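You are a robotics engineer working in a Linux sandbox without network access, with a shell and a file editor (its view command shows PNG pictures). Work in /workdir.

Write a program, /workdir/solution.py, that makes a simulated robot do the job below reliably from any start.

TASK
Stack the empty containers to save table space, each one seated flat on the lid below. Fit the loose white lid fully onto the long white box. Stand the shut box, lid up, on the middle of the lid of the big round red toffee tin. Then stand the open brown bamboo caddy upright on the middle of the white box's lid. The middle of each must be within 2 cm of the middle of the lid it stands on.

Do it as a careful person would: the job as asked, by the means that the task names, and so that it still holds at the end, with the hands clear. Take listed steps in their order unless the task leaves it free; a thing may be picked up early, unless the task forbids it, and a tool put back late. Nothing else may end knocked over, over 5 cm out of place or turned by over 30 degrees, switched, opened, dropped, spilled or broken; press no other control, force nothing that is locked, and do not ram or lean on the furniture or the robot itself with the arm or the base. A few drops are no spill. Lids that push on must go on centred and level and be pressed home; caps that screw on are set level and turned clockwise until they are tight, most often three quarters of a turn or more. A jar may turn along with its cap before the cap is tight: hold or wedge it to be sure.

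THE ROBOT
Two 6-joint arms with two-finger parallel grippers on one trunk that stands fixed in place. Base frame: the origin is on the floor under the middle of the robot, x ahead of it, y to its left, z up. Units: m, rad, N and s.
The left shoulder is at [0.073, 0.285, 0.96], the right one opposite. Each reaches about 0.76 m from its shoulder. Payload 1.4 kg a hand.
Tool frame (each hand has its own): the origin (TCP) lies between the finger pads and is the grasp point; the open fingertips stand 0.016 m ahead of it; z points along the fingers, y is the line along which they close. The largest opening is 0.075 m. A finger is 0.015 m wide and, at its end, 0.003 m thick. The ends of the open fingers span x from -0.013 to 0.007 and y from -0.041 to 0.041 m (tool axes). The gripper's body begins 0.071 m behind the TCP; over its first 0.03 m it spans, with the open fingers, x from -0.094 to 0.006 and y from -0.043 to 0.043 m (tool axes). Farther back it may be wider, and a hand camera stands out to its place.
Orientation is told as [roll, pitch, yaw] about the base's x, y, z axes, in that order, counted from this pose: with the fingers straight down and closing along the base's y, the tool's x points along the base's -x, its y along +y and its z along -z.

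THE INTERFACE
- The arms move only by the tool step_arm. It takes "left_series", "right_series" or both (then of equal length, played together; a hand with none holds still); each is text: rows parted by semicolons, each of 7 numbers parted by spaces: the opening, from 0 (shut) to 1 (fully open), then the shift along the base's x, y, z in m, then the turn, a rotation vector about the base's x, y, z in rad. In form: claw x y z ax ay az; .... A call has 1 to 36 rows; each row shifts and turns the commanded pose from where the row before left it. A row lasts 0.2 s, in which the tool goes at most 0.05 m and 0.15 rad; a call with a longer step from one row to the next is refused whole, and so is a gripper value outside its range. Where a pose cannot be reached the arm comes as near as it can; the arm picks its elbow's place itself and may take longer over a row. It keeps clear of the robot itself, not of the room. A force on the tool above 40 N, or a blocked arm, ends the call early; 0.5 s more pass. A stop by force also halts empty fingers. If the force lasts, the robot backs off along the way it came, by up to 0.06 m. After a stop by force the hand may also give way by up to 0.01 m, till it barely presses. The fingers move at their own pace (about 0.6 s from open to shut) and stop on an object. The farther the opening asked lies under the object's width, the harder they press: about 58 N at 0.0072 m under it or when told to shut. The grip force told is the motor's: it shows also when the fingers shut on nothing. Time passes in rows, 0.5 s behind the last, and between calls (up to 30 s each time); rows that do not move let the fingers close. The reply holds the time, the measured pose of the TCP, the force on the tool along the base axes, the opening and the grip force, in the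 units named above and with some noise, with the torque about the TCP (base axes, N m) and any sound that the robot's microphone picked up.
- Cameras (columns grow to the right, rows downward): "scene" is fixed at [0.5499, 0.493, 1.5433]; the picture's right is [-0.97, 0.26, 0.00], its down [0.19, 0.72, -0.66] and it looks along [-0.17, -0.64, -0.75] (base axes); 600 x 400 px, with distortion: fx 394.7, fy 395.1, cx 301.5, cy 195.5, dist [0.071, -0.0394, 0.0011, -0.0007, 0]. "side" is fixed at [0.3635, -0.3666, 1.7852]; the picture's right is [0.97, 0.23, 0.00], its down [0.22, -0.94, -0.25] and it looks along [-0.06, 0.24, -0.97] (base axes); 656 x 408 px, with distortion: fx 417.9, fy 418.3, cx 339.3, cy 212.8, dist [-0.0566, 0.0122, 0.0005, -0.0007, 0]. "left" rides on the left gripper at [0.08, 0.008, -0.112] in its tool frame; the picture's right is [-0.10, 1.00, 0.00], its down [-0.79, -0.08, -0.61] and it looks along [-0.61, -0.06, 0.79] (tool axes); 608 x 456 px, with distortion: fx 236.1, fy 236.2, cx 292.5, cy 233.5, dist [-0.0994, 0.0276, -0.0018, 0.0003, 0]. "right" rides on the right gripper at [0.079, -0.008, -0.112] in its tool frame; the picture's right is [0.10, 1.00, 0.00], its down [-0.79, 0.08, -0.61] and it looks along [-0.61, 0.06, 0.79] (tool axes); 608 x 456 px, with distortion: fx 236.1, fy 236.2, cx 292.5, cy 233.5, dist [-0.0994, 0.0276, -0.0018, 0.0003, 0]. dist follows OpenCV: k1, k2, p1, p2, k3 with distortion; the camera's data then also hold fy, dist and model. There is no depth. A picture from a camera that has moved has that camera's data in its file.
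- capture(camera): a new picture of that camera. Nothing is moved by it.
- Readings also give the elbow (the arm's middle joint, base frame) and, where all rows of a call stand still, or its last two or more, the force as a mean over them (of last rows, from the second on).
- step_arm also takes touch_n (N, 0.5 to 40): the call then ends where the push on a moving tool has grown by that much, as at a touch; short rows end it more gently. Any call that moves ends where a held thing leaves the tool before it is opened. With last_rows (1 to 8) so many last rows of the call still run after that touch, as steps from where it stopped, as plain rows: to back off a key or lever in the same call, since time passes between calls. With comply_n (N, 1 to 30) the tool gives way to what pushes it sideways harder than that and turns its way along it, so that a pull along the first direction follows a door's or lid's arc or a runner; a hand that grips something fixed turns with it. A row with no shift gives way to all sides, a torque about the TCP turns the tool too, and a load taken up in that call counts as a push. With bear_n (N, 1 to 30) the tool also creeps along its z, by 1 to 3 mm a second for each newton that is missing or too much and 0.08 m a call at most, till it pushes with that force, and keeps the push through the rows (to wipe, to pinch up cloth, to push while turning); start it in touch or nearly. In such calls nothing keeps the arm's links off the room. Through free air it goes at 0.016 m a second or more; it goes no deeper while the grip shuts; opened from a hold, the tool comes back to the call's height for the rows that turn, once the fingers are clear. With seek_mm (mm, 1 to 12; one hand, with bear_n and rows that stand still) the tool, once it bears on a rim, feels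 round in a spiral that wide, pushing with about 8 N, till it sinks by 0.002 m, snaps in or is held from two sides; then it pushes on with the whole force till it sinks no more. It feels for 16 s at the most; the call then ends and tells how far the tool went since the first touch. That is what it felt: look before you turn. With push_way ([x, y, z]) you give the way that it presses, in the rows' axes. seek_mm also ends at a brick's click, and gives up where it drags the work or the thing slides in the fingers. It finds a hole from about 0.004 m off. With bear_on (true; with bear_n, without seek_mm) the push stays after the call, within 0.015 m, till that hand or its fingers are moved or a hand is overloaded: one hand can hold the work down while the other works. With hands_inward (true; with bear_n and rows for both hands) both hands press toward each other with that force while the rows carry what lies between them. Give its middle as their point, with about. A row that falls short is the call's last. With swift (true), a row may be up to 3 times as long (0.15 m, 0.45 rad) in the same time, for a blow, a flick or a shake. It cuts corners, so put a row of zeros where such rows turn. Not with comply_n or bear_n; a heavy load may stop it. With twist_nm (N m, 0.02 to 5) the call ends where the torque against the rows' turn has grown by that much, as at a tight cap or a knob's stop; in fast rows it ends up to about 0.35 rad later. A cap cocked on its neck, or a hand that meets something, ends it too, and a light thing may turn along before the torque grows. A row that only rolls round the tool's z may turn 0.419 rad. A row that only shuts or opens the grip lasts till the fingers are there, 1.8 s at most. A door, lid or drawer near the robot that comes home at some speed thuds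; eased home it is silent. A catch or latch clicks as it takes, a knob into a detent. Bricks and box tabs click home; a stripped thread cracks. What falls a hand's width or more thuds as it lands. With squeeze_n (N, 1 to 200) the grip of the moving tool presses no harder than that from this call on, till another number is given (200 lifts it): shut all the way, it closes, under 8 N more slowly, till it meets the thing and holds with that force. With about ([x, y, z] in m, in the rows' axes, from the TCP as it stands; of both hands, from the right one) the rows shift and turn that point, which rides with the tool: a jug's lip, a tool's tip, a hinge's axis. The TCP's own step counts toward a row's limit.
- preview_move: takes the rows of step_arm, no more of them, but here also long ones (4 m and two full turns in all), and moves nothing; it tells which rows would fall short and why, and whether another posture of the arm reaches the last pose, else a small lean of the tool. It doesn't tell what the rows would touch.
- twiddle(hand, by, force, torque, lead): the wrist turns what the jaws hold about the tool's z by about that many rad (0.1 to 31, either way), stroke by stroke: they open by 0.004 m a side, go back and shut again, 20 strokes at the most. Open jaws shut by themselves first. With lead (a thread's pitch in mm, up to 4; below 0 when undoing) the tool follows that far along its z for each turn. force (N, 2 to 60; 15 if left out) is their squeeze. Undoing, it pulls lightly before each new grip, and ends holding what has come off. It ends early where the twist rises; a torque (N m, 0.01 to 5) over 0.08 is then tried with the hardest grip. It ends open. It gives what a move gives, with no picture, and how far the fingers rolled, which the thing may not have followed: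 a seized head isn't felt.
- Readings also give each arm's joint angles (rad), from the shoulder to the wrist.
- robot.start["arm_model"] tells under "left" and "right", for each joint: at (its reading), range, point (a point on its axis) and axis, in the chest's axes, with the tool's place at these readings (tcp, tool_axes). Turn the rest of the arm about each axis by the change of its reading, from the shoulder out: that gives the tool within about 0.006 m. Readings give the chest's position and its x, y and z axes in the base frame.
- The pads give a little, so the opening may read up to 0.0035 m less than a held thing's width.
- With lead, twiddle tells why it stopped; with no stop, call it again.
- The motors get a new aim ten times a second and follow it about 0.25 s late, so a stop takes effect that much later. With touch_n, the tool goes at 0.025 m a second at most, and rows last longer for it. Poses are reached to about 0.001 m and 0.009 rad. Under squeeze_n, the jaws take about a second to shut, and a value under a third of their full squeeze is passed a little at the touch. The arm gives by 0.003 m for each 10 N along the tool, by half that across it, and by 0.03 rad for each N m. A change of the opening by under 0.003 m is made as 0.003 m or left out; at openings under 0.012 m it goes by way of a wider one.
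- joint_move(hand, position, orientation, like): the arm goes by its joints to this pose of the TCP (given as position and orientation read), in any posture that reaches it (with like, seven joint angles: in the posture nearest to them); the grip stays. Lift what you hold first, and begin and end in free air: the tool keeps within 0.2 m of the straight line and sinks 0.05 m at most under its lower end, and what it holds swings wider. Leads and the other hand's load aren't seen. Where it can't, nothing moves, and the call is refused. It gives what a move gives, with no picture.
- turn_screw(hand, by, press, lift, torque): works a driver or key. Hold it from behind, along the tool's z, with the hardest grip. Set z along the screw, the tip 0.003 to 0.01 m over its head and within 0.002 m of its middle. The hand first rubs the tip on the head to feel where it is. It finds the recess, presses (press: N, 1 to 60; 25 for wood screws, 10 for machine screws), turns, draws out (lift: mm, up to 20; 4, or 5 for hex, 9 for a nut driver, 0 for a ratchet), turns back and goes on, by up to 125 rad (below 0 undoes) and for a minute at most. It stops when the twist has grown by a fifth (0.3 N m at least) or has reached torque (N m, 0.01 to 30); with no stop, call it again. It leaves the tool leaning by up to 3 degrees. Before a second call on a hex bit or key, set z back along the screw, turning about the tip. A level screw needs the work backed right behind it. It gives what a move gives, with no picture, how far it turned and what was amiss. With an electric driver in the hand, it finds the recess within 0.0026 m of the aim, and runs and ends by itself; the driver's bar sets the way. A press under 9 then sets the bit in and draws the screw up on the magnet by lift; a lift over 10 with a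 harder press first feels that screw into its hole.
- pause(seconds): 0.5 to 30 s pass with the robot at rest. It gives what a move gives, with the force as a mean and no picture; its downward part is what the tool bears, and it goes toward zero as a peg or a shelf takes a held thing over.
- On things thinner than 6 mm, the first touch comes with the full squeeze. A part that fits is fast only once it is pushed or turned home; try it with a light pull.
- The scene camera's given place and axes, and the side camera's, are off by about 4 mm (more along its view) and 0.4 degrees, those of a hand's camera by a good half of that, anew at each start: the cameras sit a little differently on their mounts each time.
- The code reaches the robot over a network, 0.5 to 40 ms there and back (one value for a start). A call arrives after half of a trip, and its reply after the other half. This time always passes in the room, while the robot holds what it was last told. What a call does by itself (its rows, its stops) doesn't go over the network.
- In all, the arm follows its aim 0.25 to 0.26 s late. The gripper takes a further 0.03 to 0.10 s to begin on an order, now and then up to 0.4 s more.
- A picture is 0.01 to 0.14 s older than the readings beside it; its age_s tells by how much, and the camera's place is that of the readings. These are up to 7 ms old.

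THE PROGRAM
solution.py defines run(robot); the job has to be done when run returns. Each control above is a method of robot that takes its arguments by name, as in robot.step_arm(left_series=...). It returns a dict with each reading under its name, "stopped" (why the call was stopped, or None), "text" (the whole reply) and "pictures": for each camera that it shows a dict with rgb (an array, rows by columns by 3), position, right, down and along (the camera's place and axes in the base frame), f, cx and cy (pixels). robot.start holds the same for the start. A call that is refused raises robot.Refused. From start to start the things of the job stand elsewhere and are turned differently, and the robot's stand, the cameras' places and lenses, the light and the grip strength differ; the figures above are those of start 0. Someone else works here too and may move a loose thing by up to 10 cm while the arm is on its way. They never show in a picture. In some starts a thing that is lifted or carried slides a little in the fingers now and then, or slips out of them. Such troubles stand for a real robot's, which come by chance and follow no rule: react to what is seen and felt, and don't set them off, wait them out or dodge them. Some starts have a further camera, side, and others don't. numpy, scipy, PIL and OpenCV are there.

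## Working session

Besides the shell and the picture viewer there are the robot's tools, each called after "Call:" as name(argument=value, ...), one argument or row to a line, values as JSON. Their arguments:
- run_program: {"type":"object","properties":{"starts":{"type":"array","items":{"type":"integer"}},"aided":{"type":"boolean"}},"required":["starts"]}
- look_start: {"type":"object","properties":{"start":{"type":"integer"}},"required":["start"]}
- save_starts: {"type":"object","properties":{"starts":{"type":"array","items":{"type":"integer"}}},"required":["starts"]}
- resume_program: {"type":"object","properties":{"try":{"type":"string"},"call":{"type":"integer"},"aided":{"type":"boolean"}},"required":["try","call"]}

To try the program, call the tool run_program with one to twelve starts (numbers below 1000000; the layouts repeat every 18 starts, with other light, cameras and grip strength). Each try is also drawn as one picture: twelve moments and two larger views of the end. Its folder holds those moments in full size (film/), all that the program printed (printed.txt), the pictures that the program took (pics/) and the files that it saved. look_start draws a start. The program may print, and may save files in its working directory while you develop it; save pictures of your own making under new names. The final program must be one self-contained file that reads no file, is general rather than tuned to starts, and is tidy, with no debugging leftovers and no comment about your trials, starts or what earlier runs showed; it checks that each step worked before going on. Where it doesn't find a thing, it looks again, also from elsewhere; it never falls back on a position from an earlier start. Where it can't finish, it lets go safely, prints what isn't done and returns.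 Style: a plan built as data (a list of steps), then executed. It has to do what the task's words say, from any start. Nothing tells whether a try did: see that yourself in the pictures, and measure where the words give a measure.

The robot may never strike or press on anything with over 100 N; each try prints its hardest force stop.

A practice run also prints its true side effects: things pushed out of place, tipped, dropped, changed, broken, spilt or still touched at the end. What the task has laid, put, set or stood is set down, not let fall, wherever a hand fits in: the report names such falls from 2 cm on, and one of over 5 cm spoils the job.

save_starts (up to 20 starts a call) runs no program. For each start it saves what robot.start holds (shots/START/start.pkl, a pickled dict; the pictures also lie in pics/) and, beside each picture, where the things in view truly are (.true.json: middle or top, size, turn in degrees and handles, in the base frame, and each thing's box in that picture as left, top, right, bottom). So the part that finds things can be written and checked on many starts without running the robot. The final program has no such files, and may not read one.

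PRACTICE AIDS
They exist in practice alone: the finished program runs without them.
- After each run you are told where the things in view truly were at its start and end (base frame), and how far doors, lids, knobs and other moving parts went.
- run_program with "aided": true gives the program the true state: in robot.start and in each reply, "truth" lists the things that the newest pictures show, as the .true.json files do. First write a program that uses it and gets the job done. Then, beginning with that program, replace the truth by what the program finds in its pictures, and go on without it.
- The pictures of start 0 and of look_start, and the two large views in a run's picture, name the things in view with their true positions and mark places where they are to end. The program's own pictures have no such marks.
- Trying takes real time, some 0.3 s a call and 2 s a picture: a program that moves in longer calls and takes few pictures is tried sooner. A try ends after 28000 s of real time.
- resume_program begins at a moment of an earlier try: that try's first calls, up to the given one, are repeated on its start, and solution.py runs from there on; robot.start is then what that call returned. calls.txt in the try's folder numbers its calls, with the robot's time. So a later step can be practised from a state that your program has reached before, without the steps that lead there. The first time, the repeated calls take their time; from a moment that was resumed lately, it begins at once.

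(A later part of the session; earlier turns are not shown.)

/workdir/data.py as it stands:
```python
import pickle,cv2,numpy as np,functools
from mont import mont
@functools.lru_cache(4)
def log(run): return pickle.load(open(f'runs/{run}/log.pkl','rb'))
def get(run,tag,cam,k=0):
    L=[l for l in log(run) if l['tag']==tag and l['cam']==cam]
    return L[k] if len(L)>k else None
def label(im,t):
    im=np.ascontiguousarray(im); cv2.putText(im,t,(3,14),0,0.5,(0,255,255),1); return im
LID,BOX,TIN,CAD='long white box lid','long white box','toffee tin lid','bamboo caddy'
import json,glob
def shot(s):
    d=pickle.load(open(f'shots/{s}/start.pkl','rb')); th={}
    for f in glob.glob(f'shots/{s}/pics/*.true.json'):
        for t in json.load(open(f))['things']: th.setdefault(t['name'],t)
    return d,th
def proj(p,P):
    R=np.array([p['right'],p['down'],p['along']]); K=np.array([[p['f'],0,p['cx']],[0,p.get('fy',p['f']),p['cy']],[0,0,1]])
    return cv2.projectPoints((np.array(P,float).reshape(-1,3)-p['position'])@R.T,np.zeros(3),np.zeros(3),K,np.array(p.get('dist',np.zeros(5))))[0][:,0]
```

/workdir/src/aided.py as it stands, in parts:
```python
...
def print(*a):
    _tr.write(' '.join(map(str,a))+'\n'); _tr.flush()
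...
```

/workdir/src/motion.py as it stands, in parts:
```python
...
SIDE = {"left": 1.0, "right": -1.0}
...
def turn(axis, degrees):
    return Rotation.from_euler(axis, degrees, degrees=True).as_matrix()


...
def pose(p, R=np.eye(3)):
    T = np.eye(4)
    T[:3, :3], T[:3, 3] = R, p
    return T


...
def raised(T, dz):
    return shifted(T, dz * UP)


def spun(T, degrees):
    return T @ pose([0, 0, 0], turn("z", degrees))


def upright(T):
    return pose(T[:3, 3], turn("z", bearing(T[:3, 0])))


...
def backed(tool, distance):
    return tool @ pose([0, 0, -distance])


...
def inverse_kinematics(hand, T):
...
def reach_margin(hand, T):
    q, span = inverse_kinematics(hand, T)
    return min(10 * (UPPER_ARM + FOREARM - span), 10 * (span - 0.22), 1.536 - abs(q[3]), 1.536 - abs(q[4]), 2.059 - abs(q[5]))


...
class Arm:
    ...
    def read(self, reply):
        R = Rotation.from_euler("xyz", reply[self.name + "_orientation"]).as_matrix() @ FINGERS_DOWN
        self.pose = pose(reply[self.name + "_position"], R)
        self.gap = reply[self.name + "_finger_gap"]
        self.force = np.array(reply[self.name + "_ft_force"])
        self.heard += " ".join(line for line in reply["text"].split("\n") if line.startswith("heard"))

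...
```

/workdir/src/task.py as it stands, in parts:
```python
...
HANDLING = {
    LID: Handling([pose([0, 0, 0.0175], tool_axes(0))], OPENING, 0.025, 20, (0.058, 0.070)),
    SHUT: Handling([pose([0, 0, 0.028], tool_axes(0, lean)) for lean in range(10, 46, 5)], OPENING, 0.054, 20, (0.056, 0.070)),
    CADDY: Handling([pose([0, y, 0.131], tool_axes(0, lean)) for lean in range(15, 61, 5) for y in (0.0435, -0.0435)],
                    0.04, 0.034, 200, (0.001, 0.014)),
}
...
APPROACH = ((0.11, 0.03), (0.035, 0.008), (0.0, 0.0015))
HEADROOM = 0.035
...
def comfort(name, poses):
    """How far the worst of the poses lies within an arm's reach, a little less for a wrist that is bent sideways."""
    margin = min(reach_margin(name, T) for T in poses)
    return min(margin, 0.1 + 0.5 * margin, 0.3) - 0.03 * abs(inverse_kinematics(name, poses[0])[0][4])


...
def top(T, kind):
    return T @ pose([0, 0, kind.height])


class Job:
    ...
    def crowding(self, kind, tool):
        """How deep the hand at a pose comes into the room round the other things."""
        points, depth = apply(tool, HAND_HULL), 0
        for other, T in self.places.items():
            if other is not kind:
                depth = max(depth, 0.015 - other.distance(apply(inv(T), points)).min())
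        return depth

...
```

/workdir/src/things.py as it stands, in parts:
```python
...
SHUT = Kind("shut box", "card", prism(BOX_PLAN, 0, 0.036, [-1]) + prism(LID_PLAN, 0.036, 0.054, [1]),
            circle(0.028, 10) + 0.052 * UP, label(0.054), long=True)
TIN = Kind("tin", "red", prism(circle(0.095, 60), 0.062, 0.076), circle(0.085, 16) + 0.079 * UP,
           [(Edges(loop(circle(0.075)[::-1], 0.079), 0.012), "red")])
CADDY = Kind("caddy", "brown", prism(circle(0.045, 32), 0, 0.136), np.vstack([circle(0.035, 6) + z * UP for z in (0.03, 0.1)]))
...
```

Call:
run_program(
  starts=[1,5],
  aided=true,
)

```text
start 1: the program ran to its end; ended at 143 s after 113 calls; force stops 0; side effects: none; picture: runs/017_start1/film.png
truly, at the start (base frame, m): long white box middle [0.503, -0.249, 0.776], turned -90.0 degrees; toffee tin lid middle [0.55, 0.0, 0.82], turned -90.0 degrees; bamboo caddy middle [0.512, 0.248, 0.818], turned 90.0 degrees; long white box lid middle [0.37, -0.18, 0.759], turned -90.0 degrees; toffee tin middle [0.55, 0.0, 0.788], turned -90.0 degrees; postal scale tare button middle [0.594, -0.435, 0.769], slid to -0.0 (shut 0.0, open 0.002); postal scale middle [0.68, -0.38, 0.759], turned -90.0 degrees
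truly, at the end (base frame, m): long white box middle [0.532, -0.24, 0.776], turned -89.0 degrees; toffee tin lid middle [0.55, 0.0, 0.82], turned -90.0 degrees; bamboo caddy middle [0.512, 0.248, 0.818], turned 90.0 degrees; long white box lid middle [0.532, -0.24, 0.795], turned -89.0 degrees; postal scale tare button middle [0.594, -0.435, 0.769], slid to -0.0 (shut 0.0, open 0.002)
truly, parts that move: postal scale tare button slides from 0 (shut) to 2 (open) mm: -0 at the start, -0 to -0 on the way, -0 at the end; small chain bell clapper turns from -26 (shut) to 26 (open) degrees: 0 at the start, 0 to 0 on the way, 0 at the end; small chain bell turns from 0 (shut) to 360 (open) degrees: -0.2 at the start, -0.2 to -0.2 on the way, -0.2 at the end; tiny chain bell turns from 0 (shut) to 360 (open) degrees: 0 at the start, 0 to 0 on the way, 0 at the end; medium chain bell clapper turns from -25 (shut) to 25 (open) degrees: 0 at the start, 0 to 0 on the way, 0 at the end; medium chain bell turns from 0 (shut) to 360 (open) degrees: -1.3 at the start, -1.3 to -1.3 on the way, -1.3 at the end; large chain bell turns from 0 (shut) to 360 (open) degrees: 0.3 at the start, 0.3 to 0.3 on the way, 0.3 at the end
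stand the box on the tin: the shut box is out of reach
stand the box on the tin: the shut box is out of reach
stand the box on the tin: the shut box is out of reach
not done: stand the box on the tin; stand the caddy on the box

start 5: the program ran to its end; ended at 396 s after 272 calls; force stops 0; side effects: none; picture: runs/017_start5/film.png
truly, at the start (base frame, m): long white box middle [0.494, -0.354, 0.776], turned -90.0 degrees; toffee tin lid middle [0.55, 0.0, 0.82], turned -90.0 degrees; bamboo caddy middle [0.531, 0.211, 0.818], turned -15.0 degrees; long white box lid middle [0.37, -0.18, 0.759], turned -90.0 degrees; toffee tin middle [0.55, 0.0, 0.788], turned -90.0 degrees
truly, at the end (base frame, m): long white box middle [0.558, 0.007, 0.855], turned 27.0 degrees; toffee tin lid middle [0.55, 0.0, 0.82], turned -90.0 degrees; bamboo caddy middle [0.608, 0.277, 0.818], turned 1.0 degrees; long white box lid middle [0.558, 0.007, 0.874], turned 27.0 degrees; postal scale tare button middle [0.594, -0.435, 0.769], slid to -0.0 (shut 0.0, open 0.002)
truly, parts that move: postal scale tare button slides from 0 (shut) to 2 (open) mm: -0 at the start, -0 to -0 on the way, -0 at the end; small chain bell clapper turns from -26 (shut) to 26 (open) degrees: 0 at the start, 0 to 0 on the way, 0 at the end; small chain bell turns from 0 (shut) to 360 (open) degrees: -0.2 at the start, -0.2 to -0.2 on the way, -0.2 at the end; tiny chain bell turns from 0 (shut) to 360 (open) degrees: 0 at the start, 0 to 0 on the way, 0 at the end; medium chain bell clapper turns from -25 (shut) to 25 (open) degrees: 0 at the start, 0 to 0 on the way, 0 at the end; tiny string bell turns from 0 (shut) to 360 (open) degrees: 0.1 at the start,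 0.1 to 0.1 on the way, 0.1 at the end; mini cow bell clip jaw turns from 0 (shut) to 32 (open) degrees: -0 at the start, -0 to -0 on the way, -0 at the end; mini cow bell clip turns from -55 (shut) to 55 (open) degrees: -0.6 at the start, -0.6 to -0.6 on the way, -0.6 at the end
stand the caddy on the box: stopped in row 9 (left hand): the held thing left the tool; the commanded pose is now the measured one
stand the box on the tin: the shut box is out of reach
stand the caddy on the box: the caddy is not where it was
stand the caddy on the box: the caddy is not where it was
not done: stand the caddy on the box
```

```bash
cd /workdir && for r in 017_start1 017_start5; do echo $r; grep -v '    mv\| survey \|match lid\|shift\|grip\| hold' runs/$r/trace.txt | cut -c1-165; done
```

```text
017_start1
  5.1 SURVEY None {'tin': '[546.8  -1.1 748. ] y6.1 t0.1', 'caddy': '[510.5 248.2 749. ] y-0.2 t0.3', 'box': '[ 497.7 -252.2  749.5] y89.4 t0.1', 'lid': '[ 365.4 -18
  5.1 PLAN lid right lean 0 y0.000 [ 365.4 -182.4  751.6] y89.1 t0.0 -> [ 497.7 -252.2  844.5] y89.4 t0.0 margins 0.96 [0.41, 0.59]
 12.7   #4 right locate lid g0.99 [ 374.8 -174.8  751.4] y92.6 t1.3 d [ 9.4  7.6 -0.2] TRUE [ 370. -180.  759.] y-90 t0
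 14.9   #5 right locate lid g1.00 [ 373.4 -175.4  751.4] y92.7 t1.3 d [-1.4 -0.5 -0. ] TRUE [ 370. -180.  759.] y-90 t0
 17.7   #6 right locate lid g1.00 [ 372.3 -174.5  750. ] y92.6 t0.9 d [-1.1  0.8 -1.4] TRUE [ 370. -180.  759.] y-90 t0
 31.3   #8 right locate box g0.79 [ 506.5 -243.9  752.4] y92.1 t1.0 d [8.8 8.3 2.9] TRUE [ 503. -249.  776.] y-90 t0
 34.6   #9 right match box g0.45 [ 508.5 -248.7  752.9] y92.1 t1.3 d [ 1.9 -4.7  0.5] TRUE [ 503. -249.  776.] y-90 t0
 35.5   #10 right match box g0.46 [ 508.7 -249.1  753.1] y92.1 t1.4 d [ 0.2 -0.4  0.2] TRUE [ 503. -249.  776.] y-90 t0
 51.1   lower True z 820.6
 51.1 HOOK False depth vs first look -0.1
 55.2   #12 right locate box g0.76 [ 514.3 -238.7  753.2] y93.3 t1.0 d [7.8 5.2 0.8] TRUE [ 510. -246.  776.] y-89 t0
 58.1   #13 right match box g0.47 [ 516.4 -245.4  753.4] y93.0 t1.3 d [ 2.1 -6.7  0.3] TRUE [ 510. -246.  776.] y-89 t0
 58.9   #14 right match box g0.46 [ 516.5 -246.2  754.3] y93.1 t1.7 d [ 0.1 -0.8  0.8] TRUE [ 510. -246.  776.] y-89 t0
 74.5   lower True z 820.9
 74.5 HOOK False depth vs first look 0.5
 78.6   #16 right locate box g0.77 [ 524.1 -235.9  753.1] y93.4 t0.9 d [ 9.8  2.7 -0.1] TRUE [ 520. -243.  776.] y-89 t0
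 81.5   #17 right match box g0.42 [ 525.5 -242.2  753.7] y93.2 t1.2 d [ 1.5 -6.3  0.6] TRUE [ 520. -243.  776.] y-89 t0
 82.3   #18 right match box g0.40 [ 525.1 -243.   754.4] y93.2 t1.3 d [-0.4 -0.7  0.7] TRUE [ 520. -243.  776.] y-89 t0
 99.0 !! ['heard: snap'] None
100.3   lower True z 804.2
100.3 HOOK True depth vs first look 16.9
106.1   #20 right locate shut box g0.93 [ 535.9 -239.5  754.9] y93.4 t0.8 d [0.  0.3 2.6] TRUE [ 532. -240.  776.] y-89 t0
106.1 LETGO <run_path>.Setback: the shut box is out of reach
116.2 SURVEY None {'tin': '[546.8  -1.  747.9] y6.0 t0.1', 'caddy': '[510.4 248.3 748.9] y-0.4 t0.3', 'shut box': '[ 533.4 -237.   750.7] y90.9 t0.1'}
123.7   #25 right locate tin g0.98 [571.7  13.9 747.7] y6.1 t3.1 d [24.8 14.9 -0.2] TRUE [550.   0. 820.] y-90 t0
123.7   #25 right locate caddy g0.00 [564.6  14.2 880.5] y6.1 t3.1 d [ 0.1 -0.2  0. ] TRUE [512. 248. 818.] y90 t0
123.7   #25 right locate shut box g0.00 [564.6  15.2 823.6] y7.9 t2.9 d [-2.8  1.  -3. ] TRUE [ 532. -240.  776.] y-89 t0
123.7 INSPECT {}
126.3 LETGO <run_path>.Setback: the shut box is out of reach
129.4 SURVEY None {'tin': '[546.8  -1.  747.9] y6.1 t0.1', 'caddy': '[509.7 248.2 748.4] y-3.0 t0.3', 'shut box': '[ 533.3 -236.9  750.9] y90.7 t0.1'}
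137.7   #30 right locate tin g0.94 [572.   13.5 746.3] y-0.0 t3.4 d [25.2 14.5 -1.6] TRUE [550.   0. 820.] y-90 t0
137.7   #30 right locate caddy g0.00 [564.3  14.  879.1] y6.1 t3.4 d [-0.  0. -0.] TRUE [512. 248. 818.] y90 t0
137.7   #30 right locate shut box g0.00 [564.3  17.7 822.5] y9.6 t3.6 d [-3.1  3.9 -2.7] TRUE [ 532. -240.  776.] y-89 t0
137.7 INSPECT {}
140.3 LETGO <run_path>.Setback: the shut box is out of reach
143.4 END cpu 19 calls 113
017_start5
  5.3 SURVEY None {'tin': '[550.9   9.6 745.8] y4.0 t0.1', 'caddy': '[533.  223.3 748.6] y2.4 t0.1', 'box': '[ 497.9 -350.4  751.6] y90.0 t0.1', 'lid': '[ 373.6 -174
  5.3 PLAN lid right lean 0 y0.000 [ 373.6 -174.5  752. ] y90.4 t0.0 -> [ 497.9 -350.4  846.6] y90.0 t0.0 margins 0.94 [0.43, 0.47]
 13.1   #4 right locate lid g1.00 [ 377.4 -178.7  755.8] y88.9 t1.4 d [ 3.8 -4.2  3.9] TRUE [ 370. -180.  759.] y-90 t0
 15.1   #5 right locate lid g1.00 [ 373.9 -178.1  753.4] y88.5 t2.7 d [-3.5  0.6 -2.4] TRUE [ 370. -180.  759.] y-90 t0
 17.9   #6 right locate lid g0.99 [ 371.1 -175.6  753.8] y88.7 t3.2 d [-2.8  2.4  0.4] TRUE [ 370. -180.  759.] y-90 t0
 19.1   #7 right locate lid g1.00 [ 371.4 -175.5  754.4] y88.6 t3.6 d [0.3 0.2 0.6] TRUE [ 370. -180.  759.] y-90 t0
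 31.1   #9 right locate box g0.64 [ 496.1 -365.1  757.1] y89.0 t1.9 d [ -1.8 -14.8   5.5] TRUE [ 494. -354.  776.] y-90 t0
 33.8   #10 right match box g0.45 [ 495.5 -362.1  756.9] y88.1 t2.6 d [-0.6  3.  -0.2] TRUE [ 494. -354.  776.] y-90 t0
 53.8   lower True z 809.2
 53.8 HOOK True depth vs first look 16.8
 59.8   #12 right locate shut box g0.94 [ 506.7 -361.5  757.2] y87.8 t3.6 d [ 3.6 -4.3  1. ] TRUE [ 502. -355.  776.] y-91 t0
 59.8 PLAN shut box right lean 0 y0.000 [ 506.7 -361.5  757.2] y87.8 t0.0 -> [ 506.7 -361.5  757.2] y87.8 t0.0 margins 0.49 [0.49]
 66.1   #13 right locate shut box g0.92 [ 508.5 -367.2  757.1] y87.8 t2.9 d [ 1.8 -5.8 -0.1] TRUE [ 502. -355.  776.] y-91 t0
 68.3   #14 right locate shut box g0.85 [ 507.  -361.3  757.2] y87.9 t3.5 d [-1.5  5.9  0.1] TRUE [ 502. -355.  776.] y-91 t0
 69.4   #15 right locate shut box g0.86 [ 507.5 -361.4  758.7] y87.8 t3.8 d [ 0.6 -0.   1.5] TRUE [ 502. -355.  776.] y-91 t0
 72.7   #16 right locate shut box g0.78 [ 506.3 -361.2  757. ] y87.5 t4.4 d [-1.2  0.2 -1.7] TRUE [ 502. -355.  776.] y-91 t0
 83.0   lower True z 824.3
 85.8 !! ['heard: snap'] None
 88.7 PLAN shut box right lean 30 y0.000 [ 506.3 -361.2  757. ] y-92.5 t0.0 -> [551.    9.4 859.8] y24.0 t0.0 margins 0.48 [0.12, 0.21]
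 98.4   #17 right locate shut box g0.98 [ 511.8 -360.5  755.6] y-92.0 t2.7 d [ 5.5  0.7 -1.3] TRUE [ 503. -355.  776.] y-91 t0
100.6   #18 right locate shut box g0.97 [ 511.1 -362.6  755.1] y87.8 t3.7 d [-0.7 -2.1 -0.6] TRUE [ 503. -355.  776.] y-91 t0
103.5   #19 right locate shut box g0.90 [ 510.1 -360.6  753.9] y87.6 t3.9 d [-1.   2.  -1.2] TRUE [ 503. -355.  776.] y-91 t0
105.7   #20 right locate shut box g0.92 [ 509.9 -359.3  753.8] y-92.2 t3.9 d [-0.2  1.3 -0.1] TRUE [ 503. -355.  776.] y-91 t0
106.7   #21 right locate shut box g0.90 [ 510.5 -358.5  754.3] y-92.0 t4.0 d [0.6 0.8 0.5] TRUE [ 503. -355.  776.] y-91 t0
107.8   #22 right locate shut box g0.94 [ 510.6 -358.5  754.2] y87.8 t4.0 d [ 0.1 -0.1 -0.1] TRUE [ 503. -355.  776.] y-91 t0
118.0   #23 right match shut box g0.76 [ 507.8 -356.8  773.6] y-92.6 t4.2 d [-4.2  1.2 -0.3] TRUE [ 504. -355.  795.] y-91 t0
129.5   #24 right match shut box g0.73 [551.6  10.4 862.8] y24.6 t0.6 d [ 0.2  0.2 -0.8] TRUE [553.   0. 880.] y27 t2
129.5   #24 right locate tin g0.55 [558.7  14.4 757.3] y4.6 t3.5 d [ 7.8  4.9 11.5] TRUE [550.   0. 820.] y-90 t0
136.8   lower True z 866.1
150.0   #25 right locate tin g0.81 [583.4   6.2 755.3] y-0.5 t4.1 d [24.7 -8.2 -2. ] TRUE [550.   0. 820.] y-90 t0
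150.0   #25 right locate caddy g0.00 [572.7   6.9 887.9] y3.9 t4.2 d [-1.6  3.6 -0.1] TRUE [531. 211. 818.] y-15 t0
150.0   #25 right locate shut box g0.63 [581.1   5.8 847.2] y25.1 t1.8 d [ 3.   1.3 13.1] TRUE [559.   5. 855.] y26 t0
150.0 INSPECT {'shut box': np.float64(3.3)}
152.7 PLAN caddy left lean 60 y0.043 [533.  223.3 748.6] y-27.6 t0.0 -> [582.7   5.3 936.2] y-24.9 t0.0 margins 0.95 [0.43, 0.61]
157.2   #26 left locate caddy g0.78 [522.4 211.3 734.1] y-26.6 t2.5 d [-10.6 -11.9 -14.4] TRUE [531. 211. 818.] y-15 t0
159.5   #27 left locate caddy g0.66 [528.3 210.8 735.3] y-27.8 t1.1 d [ 5.9 -0.6  1.1] TRUE [531. 211. 818.] y-15 t0
162.2   #28 left locate caddy g0.66 [528.1 213.5 736.6] y0.4 t1.3 d [-0.2  2.8  1.3] TRUE [531. 211. 818.] y-15 t0
163.1   #29 left locate caddy g0.64 [526.6 216.5 738. ] y0.2 t2.5 d [-1.5  3.   1.4] TRUE [531. 211. 818.] y-15 t0
171.7   #30 left match caddy g0.58 [529.8 218.3 757.8] y-28.4 t0.3 d [ 3.1  2.5 -0.5] TRUE [529. 215. 836.] y-21 t2
174.3 !! [] stopped in row 9 (left hand): the held thing left the tool; the commanded pose is now the measured one
174.3 LETGO <run_path>.Setback: stopped in row 9 (left hand): the held thing left the tool; the commanded pose is now the measured one
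189.0 SURVEY None {'tin': '[548.7   4.5 749.2] y5.9 t0.0', 'caddy': '[610.3 285.1 747.1] y1.0 t0.1'}
196.5   #35 right locate tin g0.81 [583.2   8.  753.9] y0.1 t4.2 d [34.6  3.5  4.7] TRUE [550.   0. 820.] y-90 t0
196.5   #35 right locate caddy g0.00 [573.    6.9 886.5] y5.9 t4.2 d [-1.1  2.3 -0. ] TRUE [608. 277. 818.] y1 t0
196.5   #35 right locate shut box g0.00 [571.8   7.7 833.9] y7.4 t4.0 d [-6.   1.7  1.3] TRUE [559.   5. 855.] y26 t0
196.5 INSPECT {}
200.8 SURVEY None {'tin': '[548.7   4.5 749.2] y5.9 t0.0', 'caddy': '[610.3 285.1 747.1] y1.0 t0.1'}
213.5   #40 right locate tin g0.80 [582.3   8.8 754. ] y0.2 t4.2 d [33.6  4.3  4.9] TRUE [550.   0. 820.] y-90 t0
213.5   #40 right locate caddy g0.00 [574.5   2.5 886.7] y5.8 t4.2 d [ 1.2 -2.8  0. ] TRUE [608. 277. 818.] y1 t0
213.5   #40 right locate shut box g0.00 [573.1   9.8 832.1] y6.3 t5.1 d [-3.8  3.1 -0.7] TRUE [559.   5. 855.] y26 t0
213.5 INSPECT {}
216.2 SURVEY None {'tin': '[548.7   4.5 749.2] y5.9 t0.0', 'caddy': '[610.3 285.1 747.1] y1.0 t0.1'}
231.9   #45 right locate tin g0.81 [583.1   8.2 755. ] y0.1 t4.2 d [34.5  3.7  5.9] TRUE [550.   0. 820.] y-90 t0
231.9   #45 right locate caddy g0.00 [572.8   7.3 887.6] y5.9 t4.3 d [-1.1  2.3 -0. ] TRUE [608. 277. 818.] y1 t0
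231.9   #45 right locate shut box g0.00 [573.9   8.6 834.1] y5.8 t5.3 d [-3.7  2.3  0.2] TRUE [559.   5. 855.] y26 t0
231.9 INSPECT {}
235.9 SURVEY None {'tin': '[548.7   4.5 749.2] y5.9 t0.0', 'caddy': '[610.3 285.1 747.1] y1.0 t0.1', 'shut box': '[267.  453.2 748.4] y177.1 t3.8'}
257.8   #50 right locate tin g0.79 [583.5   9.4 754.8] y-0.2 t4.3 d [34.8  4.9  5.6] TRUE [550.   0. 820.] y-90 t0
257.8   #50 right locate caddy g0.00 [573.    8.2 887.4] y5.9 t4.4 d [-1.2  2.6 -0. ] TRUE [608. 277. 818.] y1 t0
257.8   #50 right locate shut box g0.00 [575.   11.2 831.4] y6.6 t4.2 d [-3.   4.  -2.2] TRUE [559.   5. 855.] y26 t0
257.8 INSPECT {}
261.9 LETGO <run_path>.Setback: the shut box is out of reach
265.1 SURVEY None {'tin': '[548.7   4.5 749.2] y6.1 t0.0', 'caddy': '[610.2 285.  747.2] y1.8 t0.1'}
272.5   #55 right locate tin g0.79 [582.7   8.7 754.5] y-0.1 t4.2 d [33.9  4.2  5.4] TRUE [550.   0. 820.] y-90 t0
272.5   #55 right locate caddy g0.00 [574.7   2.4 887.2] y6.0 t4.2 d [ 1.2 -2.8  0. ] TRUE [608. 277. 818.] y1 t0
272.5   #55 right locate shut box g0.72 [561.2  -4.  853. ] y23.4 t4.3 d [-16.1 -10.6  19.7] TRUE [559.   5. 855.] y26 t0
272.5 INSPECT {'shut box': np.float64(19.2)}
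275.3 PLAN shut box right lean 45 y0.000 [561.2  -4.  853. ] y23.4 t0.0 -> [577.2   6.6 868.3] y26.0 t0.0 margins 0.75 [0.52, 0.62]
278.5   #56 right locate shut box g0.81 [564.6  12.4 845. ] y23.3 t2.5 d [ 3.4 16.5 -8. ] TRUE [559.   5. 855.] y26 t0
280.9   #57 right locate shut box g0.79 [560.   16.1 841.7] y23.3 t3.4 d [-4.6  3.7 -3.3] TRUE [559.   5. 855.] y26 t0
283.5   #58 right locate shut box g0.76 [560.2  15.3 840.3] y23.1 t4.0 d [ 0.2 -0.9 -1.3] TRUE [559.   5. 855.] y26 t0
284.7   #59 right locate shut box g0.79 [559.8  14.5 841.8] y22.8 t3.8 d [-0.3 -0.7  1.5] TRUE [559.   5. 855.] y26 t0
285.8   #60 right locate shut box g0.80 [560.3  13.8 841.3] y22.9 t3.7 d [ 0.5 -0.8 -0.5] TRUE [559.   5. 855.] y26 t0
298.0   #61 right match shut box g0.77 [556.9  11.6 860. ] y22.7 t3.5 d [-1.6 -1.   1. ] TRUE [559.   1. 873.] y25 t1
299.8   #62 right match shut box g0.45 [579.2   5.7 875.4] y25.5 t1.8 d [ 0.5 -0.5  1.6] TRUE [581.  -1. 888.] y28 t3
299.8   #62 right locate tin g0.39 [556.9  14.7 758.3] y6.1 t2.4 d [-25.7   6.1   3.7] TRUE [550.   0. 820.] y-90 t0
302.1   #63 right match shut box g0.73 [552.   12.9 859. ] y26.4 t1.8 d [-0.7 -0.2 -1.7] TRUE [556.   4. 873.] y29 t6
302.1   #63 right locate tin g0.53 [556.7  15.9 760.7] y5.1 t3.9 d [-0.2  1.1  2.4] TRUE [550.   0. 820.] y-90 t0
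306.6   lower True z 872.3
317.0   #64 right locate tin g0.84 [582.2   6.8 755.2] y-0.2 t4.1 d [25.5 -9.  -5.5] TRUE [550.   0. 820.] y-90 t0
317.0   #64 right locate caddy g0.00 [573.5   3.3 887.9] y6.0 t4.1 d [ 0.  -0.1  0. ] TRUE [608. 277. 818.] y1 t0
317.0   #64 right locate shut box g0.62 [579.1   7.4 846.3] y26.7 t1.2 d [ 2.1  2.6 12.3] TRUE [558.   6. 855.] y28 t0
317.0 INSPECT {'shut box': np.float64(3.3)}
319.7 PLAN caddy left lean 60 y0.043 [610.2 285.  747.2] y1.8 t0.0 -> [580.2   7.5 935.3] y-23.3 t0.0 margins 1.19 [0.47, 0.66]
324.5   #65 left locate caddy g0.00 [602.5 278.5 747.9] y1.5 t1.2 d [-7.7 -6.5  0.7] TRUE [608. 277. 818.] y1 t0
324.5 LETGO <run_path>.Setback: the caddy is not where it was
331.9 SURVEY None {'tin': '[548.4   4.6 749.2] y5.5 t0.1', 'caddy': '[610.4 285.2 747. ] y0.1 t0.2'}
338.7   #70 right locate tin g0.81 [583.    7.6 754.6] y-0.1 t4.1 d [34.6  2.9  5.4] TRUE [550.   0. 820.] y-90 t0
338.7   #70 right locate caddy g0.00 [572.4   7.8 887.2] y5.5 t4.2 d [-1.5  3.4 -0.1] TRUE [608. 277. 818.] y1 t0
338.7   #70 right locate shut box g0.72 [559.7  -3.  854.2] y26.6 t4.4 d [-17.9  -8.7  20.8] TRUE [558.   6. 855.] y28 t0
338.7 INSPECT {'shut box': np.float64(19.9)}
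341.4 PLAN shut box right lean 45 y0.000 [559.7  -3.  854.2] y26.6 t0.0 -> [577.6   5.7 868.4] y25.5 t0.0 margins 0.76 [0.52, 0.62]
344.6   #71 right locate shut box g0.66 [557.   10.2 846.3] y25.2 t4.4 d [-2.7 13.3 -7.8] TRUE [558.   6. 855.] y28 t0
346.8   #72 right locate shut box g0.82 [558.5  15.7 842.3] y25.2 t3.1 d [ 1.6  5.5 -4. ] TRUE [558.   6. 855.] y28 t0
347.8   #73 right locate shut box g0.82 [557.6  16.9 841.5] y25.1 t3.1 d [-0.9  1.2 -0.8] TRUE [558.   6. 855.] y28 t0
350.4   #74 right locate shut box g0.83 [558.2  16.  840.1] y25.2 t3.8 d [ 0.5 -0.9 -1.4] TRUE [558.   6. 855.] y28 t0
351.4   #75 right locate shut box g0.85 [558.8  16.  841.1] y25.1 t3.9 d [ 0.7 -0.   1. ] TRUE [558.   6. 855.] y28 t0
361.5   #76 right match shut box g0.74 [556.5  14.3 863.9] y26.5 t2.6 d [-2.4 -2.5 -0.1] TRUE [559.   4. 877.] y28 t1
363.9   #77 right match shut box g0.72 [576.8   6.1 868. ] y25.0 t0.2 d [ 0.3 -0.4  0.6] TRUE [580.  -3. 882.] y27 t4
363.9   #77 right locate tin g0.41 [556.6  15.3 759.2] y0.7 t2.6 d [-26.4   7.8   4.6] TRUE [550.   0. 820.] y-90 t0
366.3   #78 right match shut box g0.74 [553.2  13.3 862.9] y24.7 t0.4 d [ 0.2 -0.3  0.4] TRUE [557.   3. 876.] y27 t4
366.3   #78 right locate tin g0.54 [556.4  16.  761.4] y4.8 t3.9 d [-0.1  0.7  2.3] TRUE [550.   0. 820.] y-90 t0
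371.9   lower True z 870.0
381.3   #79 right locate tin g0.83 [582.2   7.2 755.2] y-0.4 t4.2 d [25.8 -8.8 -6.2] TRUE [550.   0. 820.] y-90 t0
381.3   #79 right locate caddy g0.00 [573.2   3.1 887.9] y5.5 t4.2 d [ 0.3 -0.7  0. ] TRUE [608. 277. 818.] y1 t0
381.3   #79 right locate shut box g0.51 [585.2  12.5 842.7] y27.7 t2.1 d [8.5 7.4 8.7] TRUE [558.   7. 855.] y27 t0
381.3 INSPECT {'shut box': np.float64(11.2)}
384.0 PLAN caddy left lean 60 y0.043 [610.4 285.2 747. ] y0.1 t0.0 -> [587.2  12.3 931.7] y-22.3 t0.0 margins 1.20 [0.46, 0.64]
390.0   #80 left locate caddy g0.00 [602.6 277.9 747.7] y-0.3 t1.7 d [-7.9 -7.2  0.7] TRUE [608. 277. 818.] y1 t0
390.0 LETGO <run_path>.Setback: the caddy is not where it was
396.1 END cpu 77 calls 272
```

```bash
cd /workdir && sed -n '/ 31.3   #8/,/ 55.2   #12/p' runs/017_start1/trace.txt | cut -c1-170; sed -n '/ 82.3   #18/,/100.3 HOOK/p' runs/017_start1/trace.txt | cut -c1-170; python vv.py 017_start1 3 456 8 9 10 11 18 19
```

```text
 31.3   #8 right match lid g0.86 [ 400.4 -252.4  844.2] y89.8 t1.8 d [ 0.7 -0.3  1.8] TRUE [ 397. -254.  853.] y-93 t0
 31.3   hold lid [ 1.4 -0.  16.5] [ 0.8 -0.6  0.3] gap 0.0643
 31.3   #8 right locate box g0.79 [ 506.5 -243.9  752.4] y92.1 t1.0 d [8.8 8.3 2.9] TRUE [ 503. -249.  776.] y-90 t0
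 34.6     mv r c24 [ 502.2 -227.6  849.3] err [4.9 0.4 1.4] f [-3.2 -0.5  1. ] 
 34.6   #9 right match lid g0.59 [ 506.1 -227.3  831.6] y92.2 t14.0 d [ 0.  -0.  -1.5] TRUE [ 500. -231.  839.] y-90 t13
 34.6   hold lid [ 1.6  0.3 18. ] [-0.5  0.   0.2] gap 0.0643
 34.6   #9 right match box g0.45 [ 508.5 -248.7  752.9] y92.1 t1.3 d [ 1.9 -4.7  0.5] TRUE [ 503. -249.  776.] y-90 t0
 35.5     mv r c26 [ 497.5 -232.4  847.4] err [-1.   0.  -2.3] f [-3.  -0.5 -2.1] 
 35.5   #10 right match lid g0.60 [ 501.5 -231.9  829.7] y92.3 t14.7 d [ 0.   0.1 -0.1] TRUE [ 496. -235.  836.] y-90 t14
 35.5   hold lid [ 1.5  0.3 18.1] [-0.4 -0.   0.2] gap 0.0643
 35.5   #10 right match box g0.46 [ 508.7 -249.1  753.1] y92.1 t1.4 d [ 0.2 -0.4  0.2] TRUE [ 503. -249.  776.] y-90 t0
 37.3     mv r c28 [ 500.4 -253.6  847.4] err [1.4 0.1 2. ] f [ 7.2  1.7 -1.2] 
 38.0     mv r c29 [ 497.8 -253.3  845.1] err [-1.2  0.4 -0.3] f [-2.8  0.2  2.4] 
 39.3     mv r c30 [ 497.5 -255.6  830.3] err [-1.5 -1.6 -1.1] f [-5.1 -0.8  0.2] 
 40.3     mv r c31 [ 499.4 -255.1  830.5] err [ 0.4 -1.1 -0.9] f [-7.3 -1.   0.3] 
 41.5     mv r c32 [ 505.5 -245.6  831.8] err [-0.3  1.2  0.6] f [-4.4 -1.6  1.3] T
 42.8     mv r c33 [ 506.7 -243.7  829. ] err [0.5 0.3 1.8] f [-3.5 -1.3  1.6] T
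 44.1     mv r c34 [ 511.  -241.2  829.8] err [4.4 0.2 6.7] f [-1.8 -1.2  1.5] T
 45.8     mv r c35 [ 512.4 -241.5  826.5] err [ 2.7 -0.2  4.8] f [-4.8 -0.9  0. ] T
 47.3     mv r c36 [ 513.8 -240.5  824.3] err [1.6 0.7 3.6] f [-4.4 -0.8  0.9] T
 48.9     mv r c37 [ 515.7 -240.2  820.7] err [0.8 1.  3.7] f [-7.3 -1.8  1.8] T
 49.8     mv r c38 [ 515.9 -240.2  820.7] err [0.2 0.  3. ] f [-2.6  0.3  2.1] T
 51.1     mv r c39 [ 516.  -239.8  820.6] err [0.3 0.4 5.9] f [1.1 0.1 2.6] T
 51.1   lower True z 820.6
 51.1   #11 right match lid g0.59 [ 516.1 -242.5  804.4] y92.3 t1.1 d [ 0.  -0.8  1.9] TRUE [ 513. -244.  812.] y-90 t1
 51.1   hold lid [ 2.3  0.3 16.2] [-0.8 -0.1 -0. ] gap 0.0655
 51.1 HOOK False depth vs first look -0.1
 52.9     mv r c41 [ 517.1 -239.6  861. ] err [ 1.1  0.2 -2.6] f [ 0.1  0.7 -1.5] 
 55.2     mv r c42 [ 413.2 -244.   869.7] err [ 1.1 -0.8  5.6] f [ 5.6  0.9 -0.1] 
 55.2   #12 right match lid g0.78 [ 413.2 -246.6  852.8] y92.2 t1.6 d [-0.   0.1 -0.7] TRUE [ 410. -250.  860.] y-91 t1
 82.3   #18 right match lid g0.67 [ 518.6 -225.8  831.7] y93.0 t14.8 d [-0.  0.  0.] TRUE [ 513. -228.  837.] y-89 t15
 82.3   hold lid [ 2.3  0.6 17. ] [-1.7  0.8 -0.2] gap 0.0655
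 82.3   #18 right match box g0.40 [ 525.1 -243.   754.4] y93.2 t1.3 d [-0.4 -0.7  0.7] TRUE [ 520. -243.  776.] y-89 t0
 84.2     mv r c68 [ 515.8 -247.2  845.7] err [-0.1  0.1 -0.1] f [ 4.3  1.1 -1.7] 
 85.5     mv r c69 [ 515.6 -248.6  833.4] err [-0.3 -1.   1.6] f [0.3 0.  1.4] 
 86.2     mv r c70 [ 515.5 -247.7  831.5] err [-0.4 -0.1 -0.3] f [0.5 0.2 2.1] 
 87.3     mv r c71 [ 521.3 -241.6  830.4] err [-1.2 -1.4 -1.2] f [-3.  -1.6  0.4] T
 88.6     mv r c72 [ 524.  -238.3  827.8] err [ 1.2 -0.9  0.2] f [-1.9 -1.9  2.7] T
 90.0     mv r c73 [ 525.9 -235.1  828.1] err [ 2.7 -0.2  4.7] f [-5.3 -1.2  2.7] T
 91.5     mv r c74 [ 527.3 -235.5  821. ] err [ 1.1 -0.7 -1. ] f [-10.1  -1.2   0.1] T
 92.9     mv r c75 [ 529.3 -235.6  820.8] err [ 0.7 -1.  -0.2] f [-10.   -1.1  -0.1] T
 94.4     mv r c76 [ 532.3 -235.8  816.8] err [ 1.1 -1.2 -0.5] f [-12.1  -2.5  -0.8] T
 95.3     mv r c77 [ 533.6 -235.   813.8] err [1.3 0.8 0. ] f [-0.6 -0.3  2.1] T
 96.2     mv r c78 [ 532.4 -235.9  808.8] err [ 0.1 -0.1 -2. ] f [-8.2 -0.8  0.8] T
 97.0     mv r c79 [ 532.4 -236.1  807.9] err [ 0.1 -0.3  0.1] f [-6.8 -1.   0.5] T
 97.9     mv r c80 [ 534.2 -235.2  805.8] err [1.9 0.6 1. ] f [7.  1.7 2.5] T
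 99.0 !! ['heard: snap'] None
 99.0     mv r c81 [ 534.3 -235.9  804.9] err [ 2.  -0.1  3.1] f [9.3 3.3 3.6] T
100.3     mv r c82 [ 533.8 -236.1  804.2] err [ 1.5 -0.3  5.4] f [-0.3  1.   2.8] T
100.3   lower True z 804.2
100.3   #19 right match lid g0.61 [ 534.6 -239.5  788.3] y92.9 t2.2 d [ 0.5 -0.9  1.1] TRUE [ 531. -240.  795.] y-90 t1
100.3   hold lid [ 3.2  0.1 15.9] [-0.3  0.2 -0.1] gap 0.0655
100.3 HOOK True depth vs first look 16.9
```

View /workdir/view/a.png

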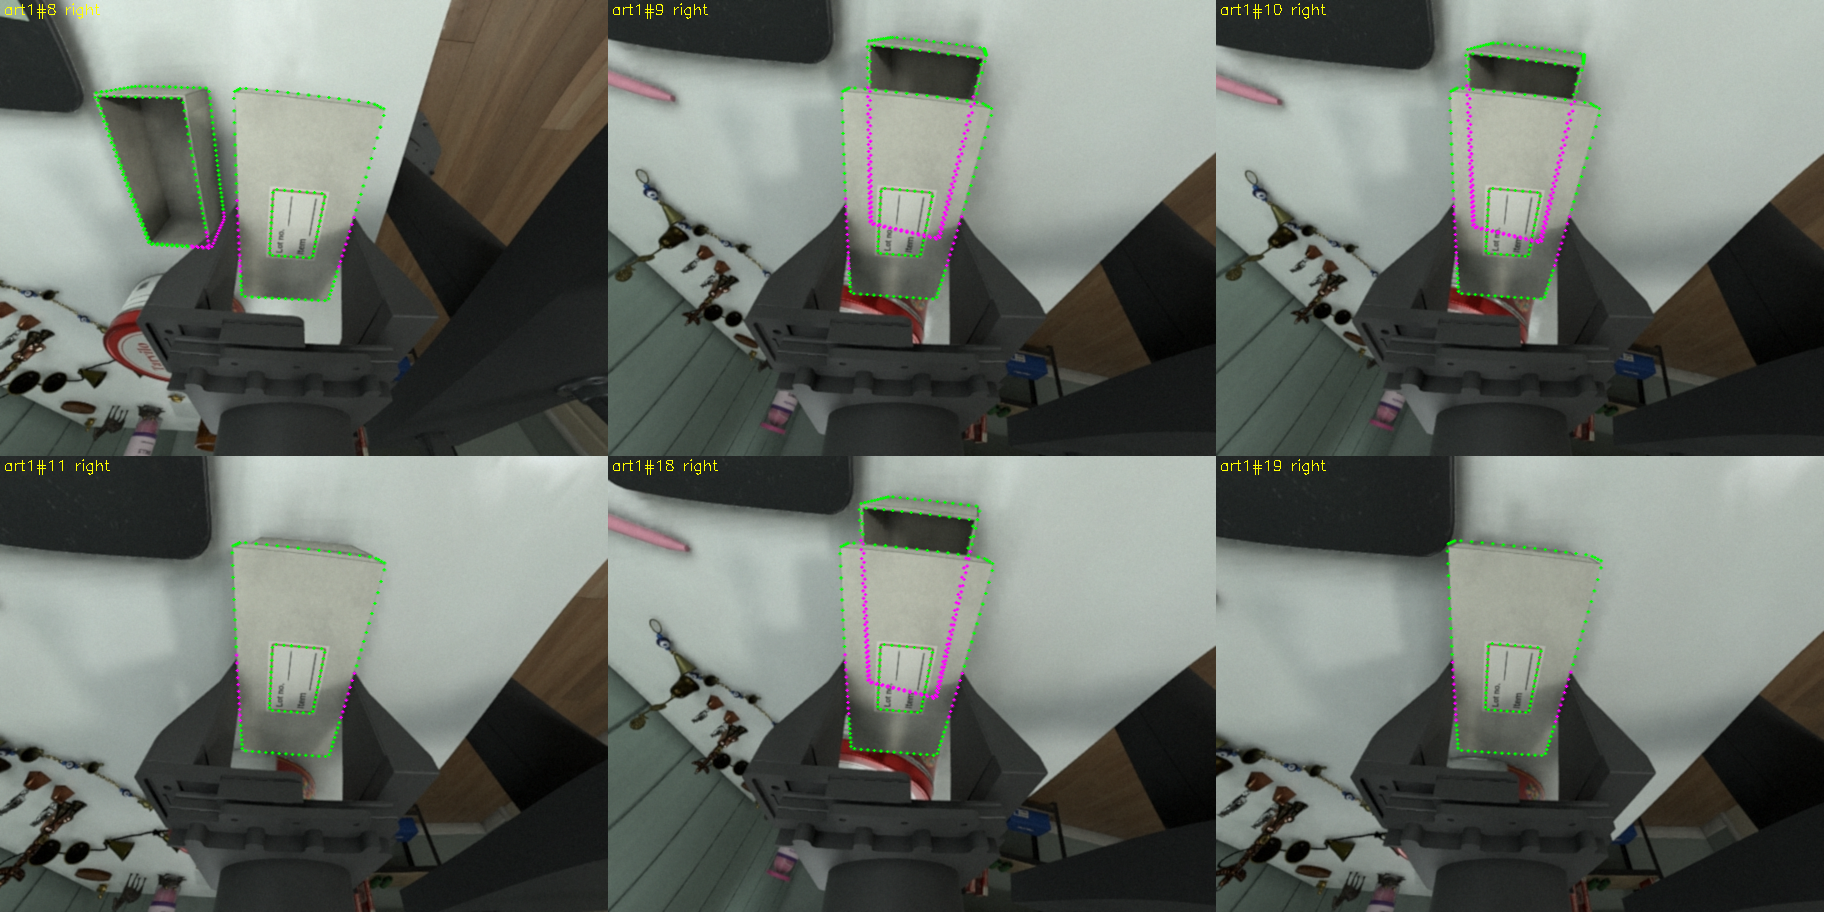

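```bash
cd /workdir && cat > t4.py <<'E'
from lib import *
exec(open('src/task.py').read())
class H: 
    def __init__(s,n): s.name=n
j=Job.__new__(Job); j.hands={n:H(n) for n in SIDE}
j.places={TIN:pose([.5468,-.001,.748]),CADDY:pose([.51,.248,.749]),SHUT:pose([.5334,-.237,.7507],turn('z',90.9))}
seat=upright(top(j.places[TIN],TIN)); courses=[[raised(T, HEADROOM), T] for T in (spun(seat, yaw) for yaw in range(0, 360, 10))]
np.set_printoptions(precision=2)
for grip in HANDLING[SHUT].grips:
  for yaw in (0,180):
    spot=spun(j.places[SHUT],yaw)
    outset = backed(raised(spot @ grip, .054), APPROACH[0][0]); lifted = raised(spot @ grip, courses[0][0][2, 3] - spot[2, 3])
    print(round(np.degrees(np.arccos(-grip[2,2]))),yaw,np.array([reach_margin('right',T) for T in (spot@grip,outset,lifted)]),'%.3f'%j.crowding(SHUT,spot@grip),'%.2f'%max(comfort('right',[T@grip for T in c]) for c in courses),inverse_kinematics('right',outset))
E
python t4.py; python vv.py 017_start5 4 340 25 35 55 79 29 30 65 80
```

```text
10 0 [ 0.54 -0.06  0.19] 0.000 -0.61 (array([ 0.12,  0.94,  0.58,  1.6 ,  0.17, -1.46]), np.float64(0.508821514236175))
10 180 [ 0.4  -0.15  0.15] 0.000 -0.61 (array([ 0.14,  1.  ,  0.48,  1.69, -0.17,  1.7 ]), np.float64(0.5125084700930554))
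15 0 [ 0.56 -0.04  0.21] 0.000 -0.43 (array([ 0.07,  0.92,  0.63,  1.58,  0.26, -1.51]), np.float64(0.5066497868579898))
15 180 [ 0.37 -0.29  0.12] 0.000 -0.43 (array([ 0.19,  1.12,  0.24,  1.83, -0.26,  1.75]), np.float64(0.5167866785279778))
20 0 [ 0.58 -0.04  0.22] 0.000 -0.22 (array([ 0.02,  0.92,  0.65,  1.57,  0.35, -1.57]), np.float64(0.5052821652673527))
20 180 [ 0.33 -0.31  0.08] 0.000 -0.22 (array([ 0.24,  1.13,  0.24,  1.85, -0.34,  1.81]), np.float64(0.5218041410929969))
25 0 [ 0.55 -0.04  0.22] 0.000 -0.01 (array([-0.03,  0.92,  0.66,  1.58,  0.44, -1.62]), np.float64(0.504765575674415))
25 180 [ 0.29 -0.34  0.03] 0.003 -0.01 (array([ 0.29,  1.15,  0.24,  1.87, -0.42,  1.87]), np.float64(0.5275432248241729))
30 0 [ 0.51 -0.06  0.22] 0.000 0.20 (array([-0.08,  0.94,  0.65,  1.6 ,  0.52, -1.68]), np.float64(0.5051509004757202))
30 180 [ 0.25 -0.37 -0.03] 0.006 0.20 (array([ 0.33,  1.17,  0.24,  1.9 , -0.5 ,  1.93]), np.float64(0.5339835516957402))
35 0 [ 0.48 -0.09  0.21] 0.000 0.30 (array([-0.12,  0.98,  0.63,  1.63,  0.6 , -1.74]), np.float64(0.5064932244243742))
35 180 [ 0.2 -0.4 -0.1] 0.008 0.30 (array([ 0.37,  1.2 ,  0.24,  1.94, -0.57,  2.  ]), np.float64(0.5410997929088536))
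40 0 [ 0.44 -0.15  0.2 ] 0.000 0.30 (array([-0.17,  1.03,  0.58,  1.68,  0.68, -1.81]), np.float64(0.5088515182222924))
40 180 [ 0.15 -0.45 -0.2 ] 0.020 0.30 (array([ 0.41,  1.23,  0.24,  1.98, -0.63,  2.07]), np.float64(0.5488584295282144))
45 0 [ 0.4  -0.23  0.18] 0.000 0.30 (array([-0.21,  1.11,  0.49,  1.77,  0.76, -1.88]), np.float64(0.5122870147360546))
45 180 [ 0.09 -0.5  -0.37] 0.035 0.30 (array([ 0.45,  1.26,  0.24,  2.03, -0.7 ,  2.15]), np.float64(0.5572131692493293))
```

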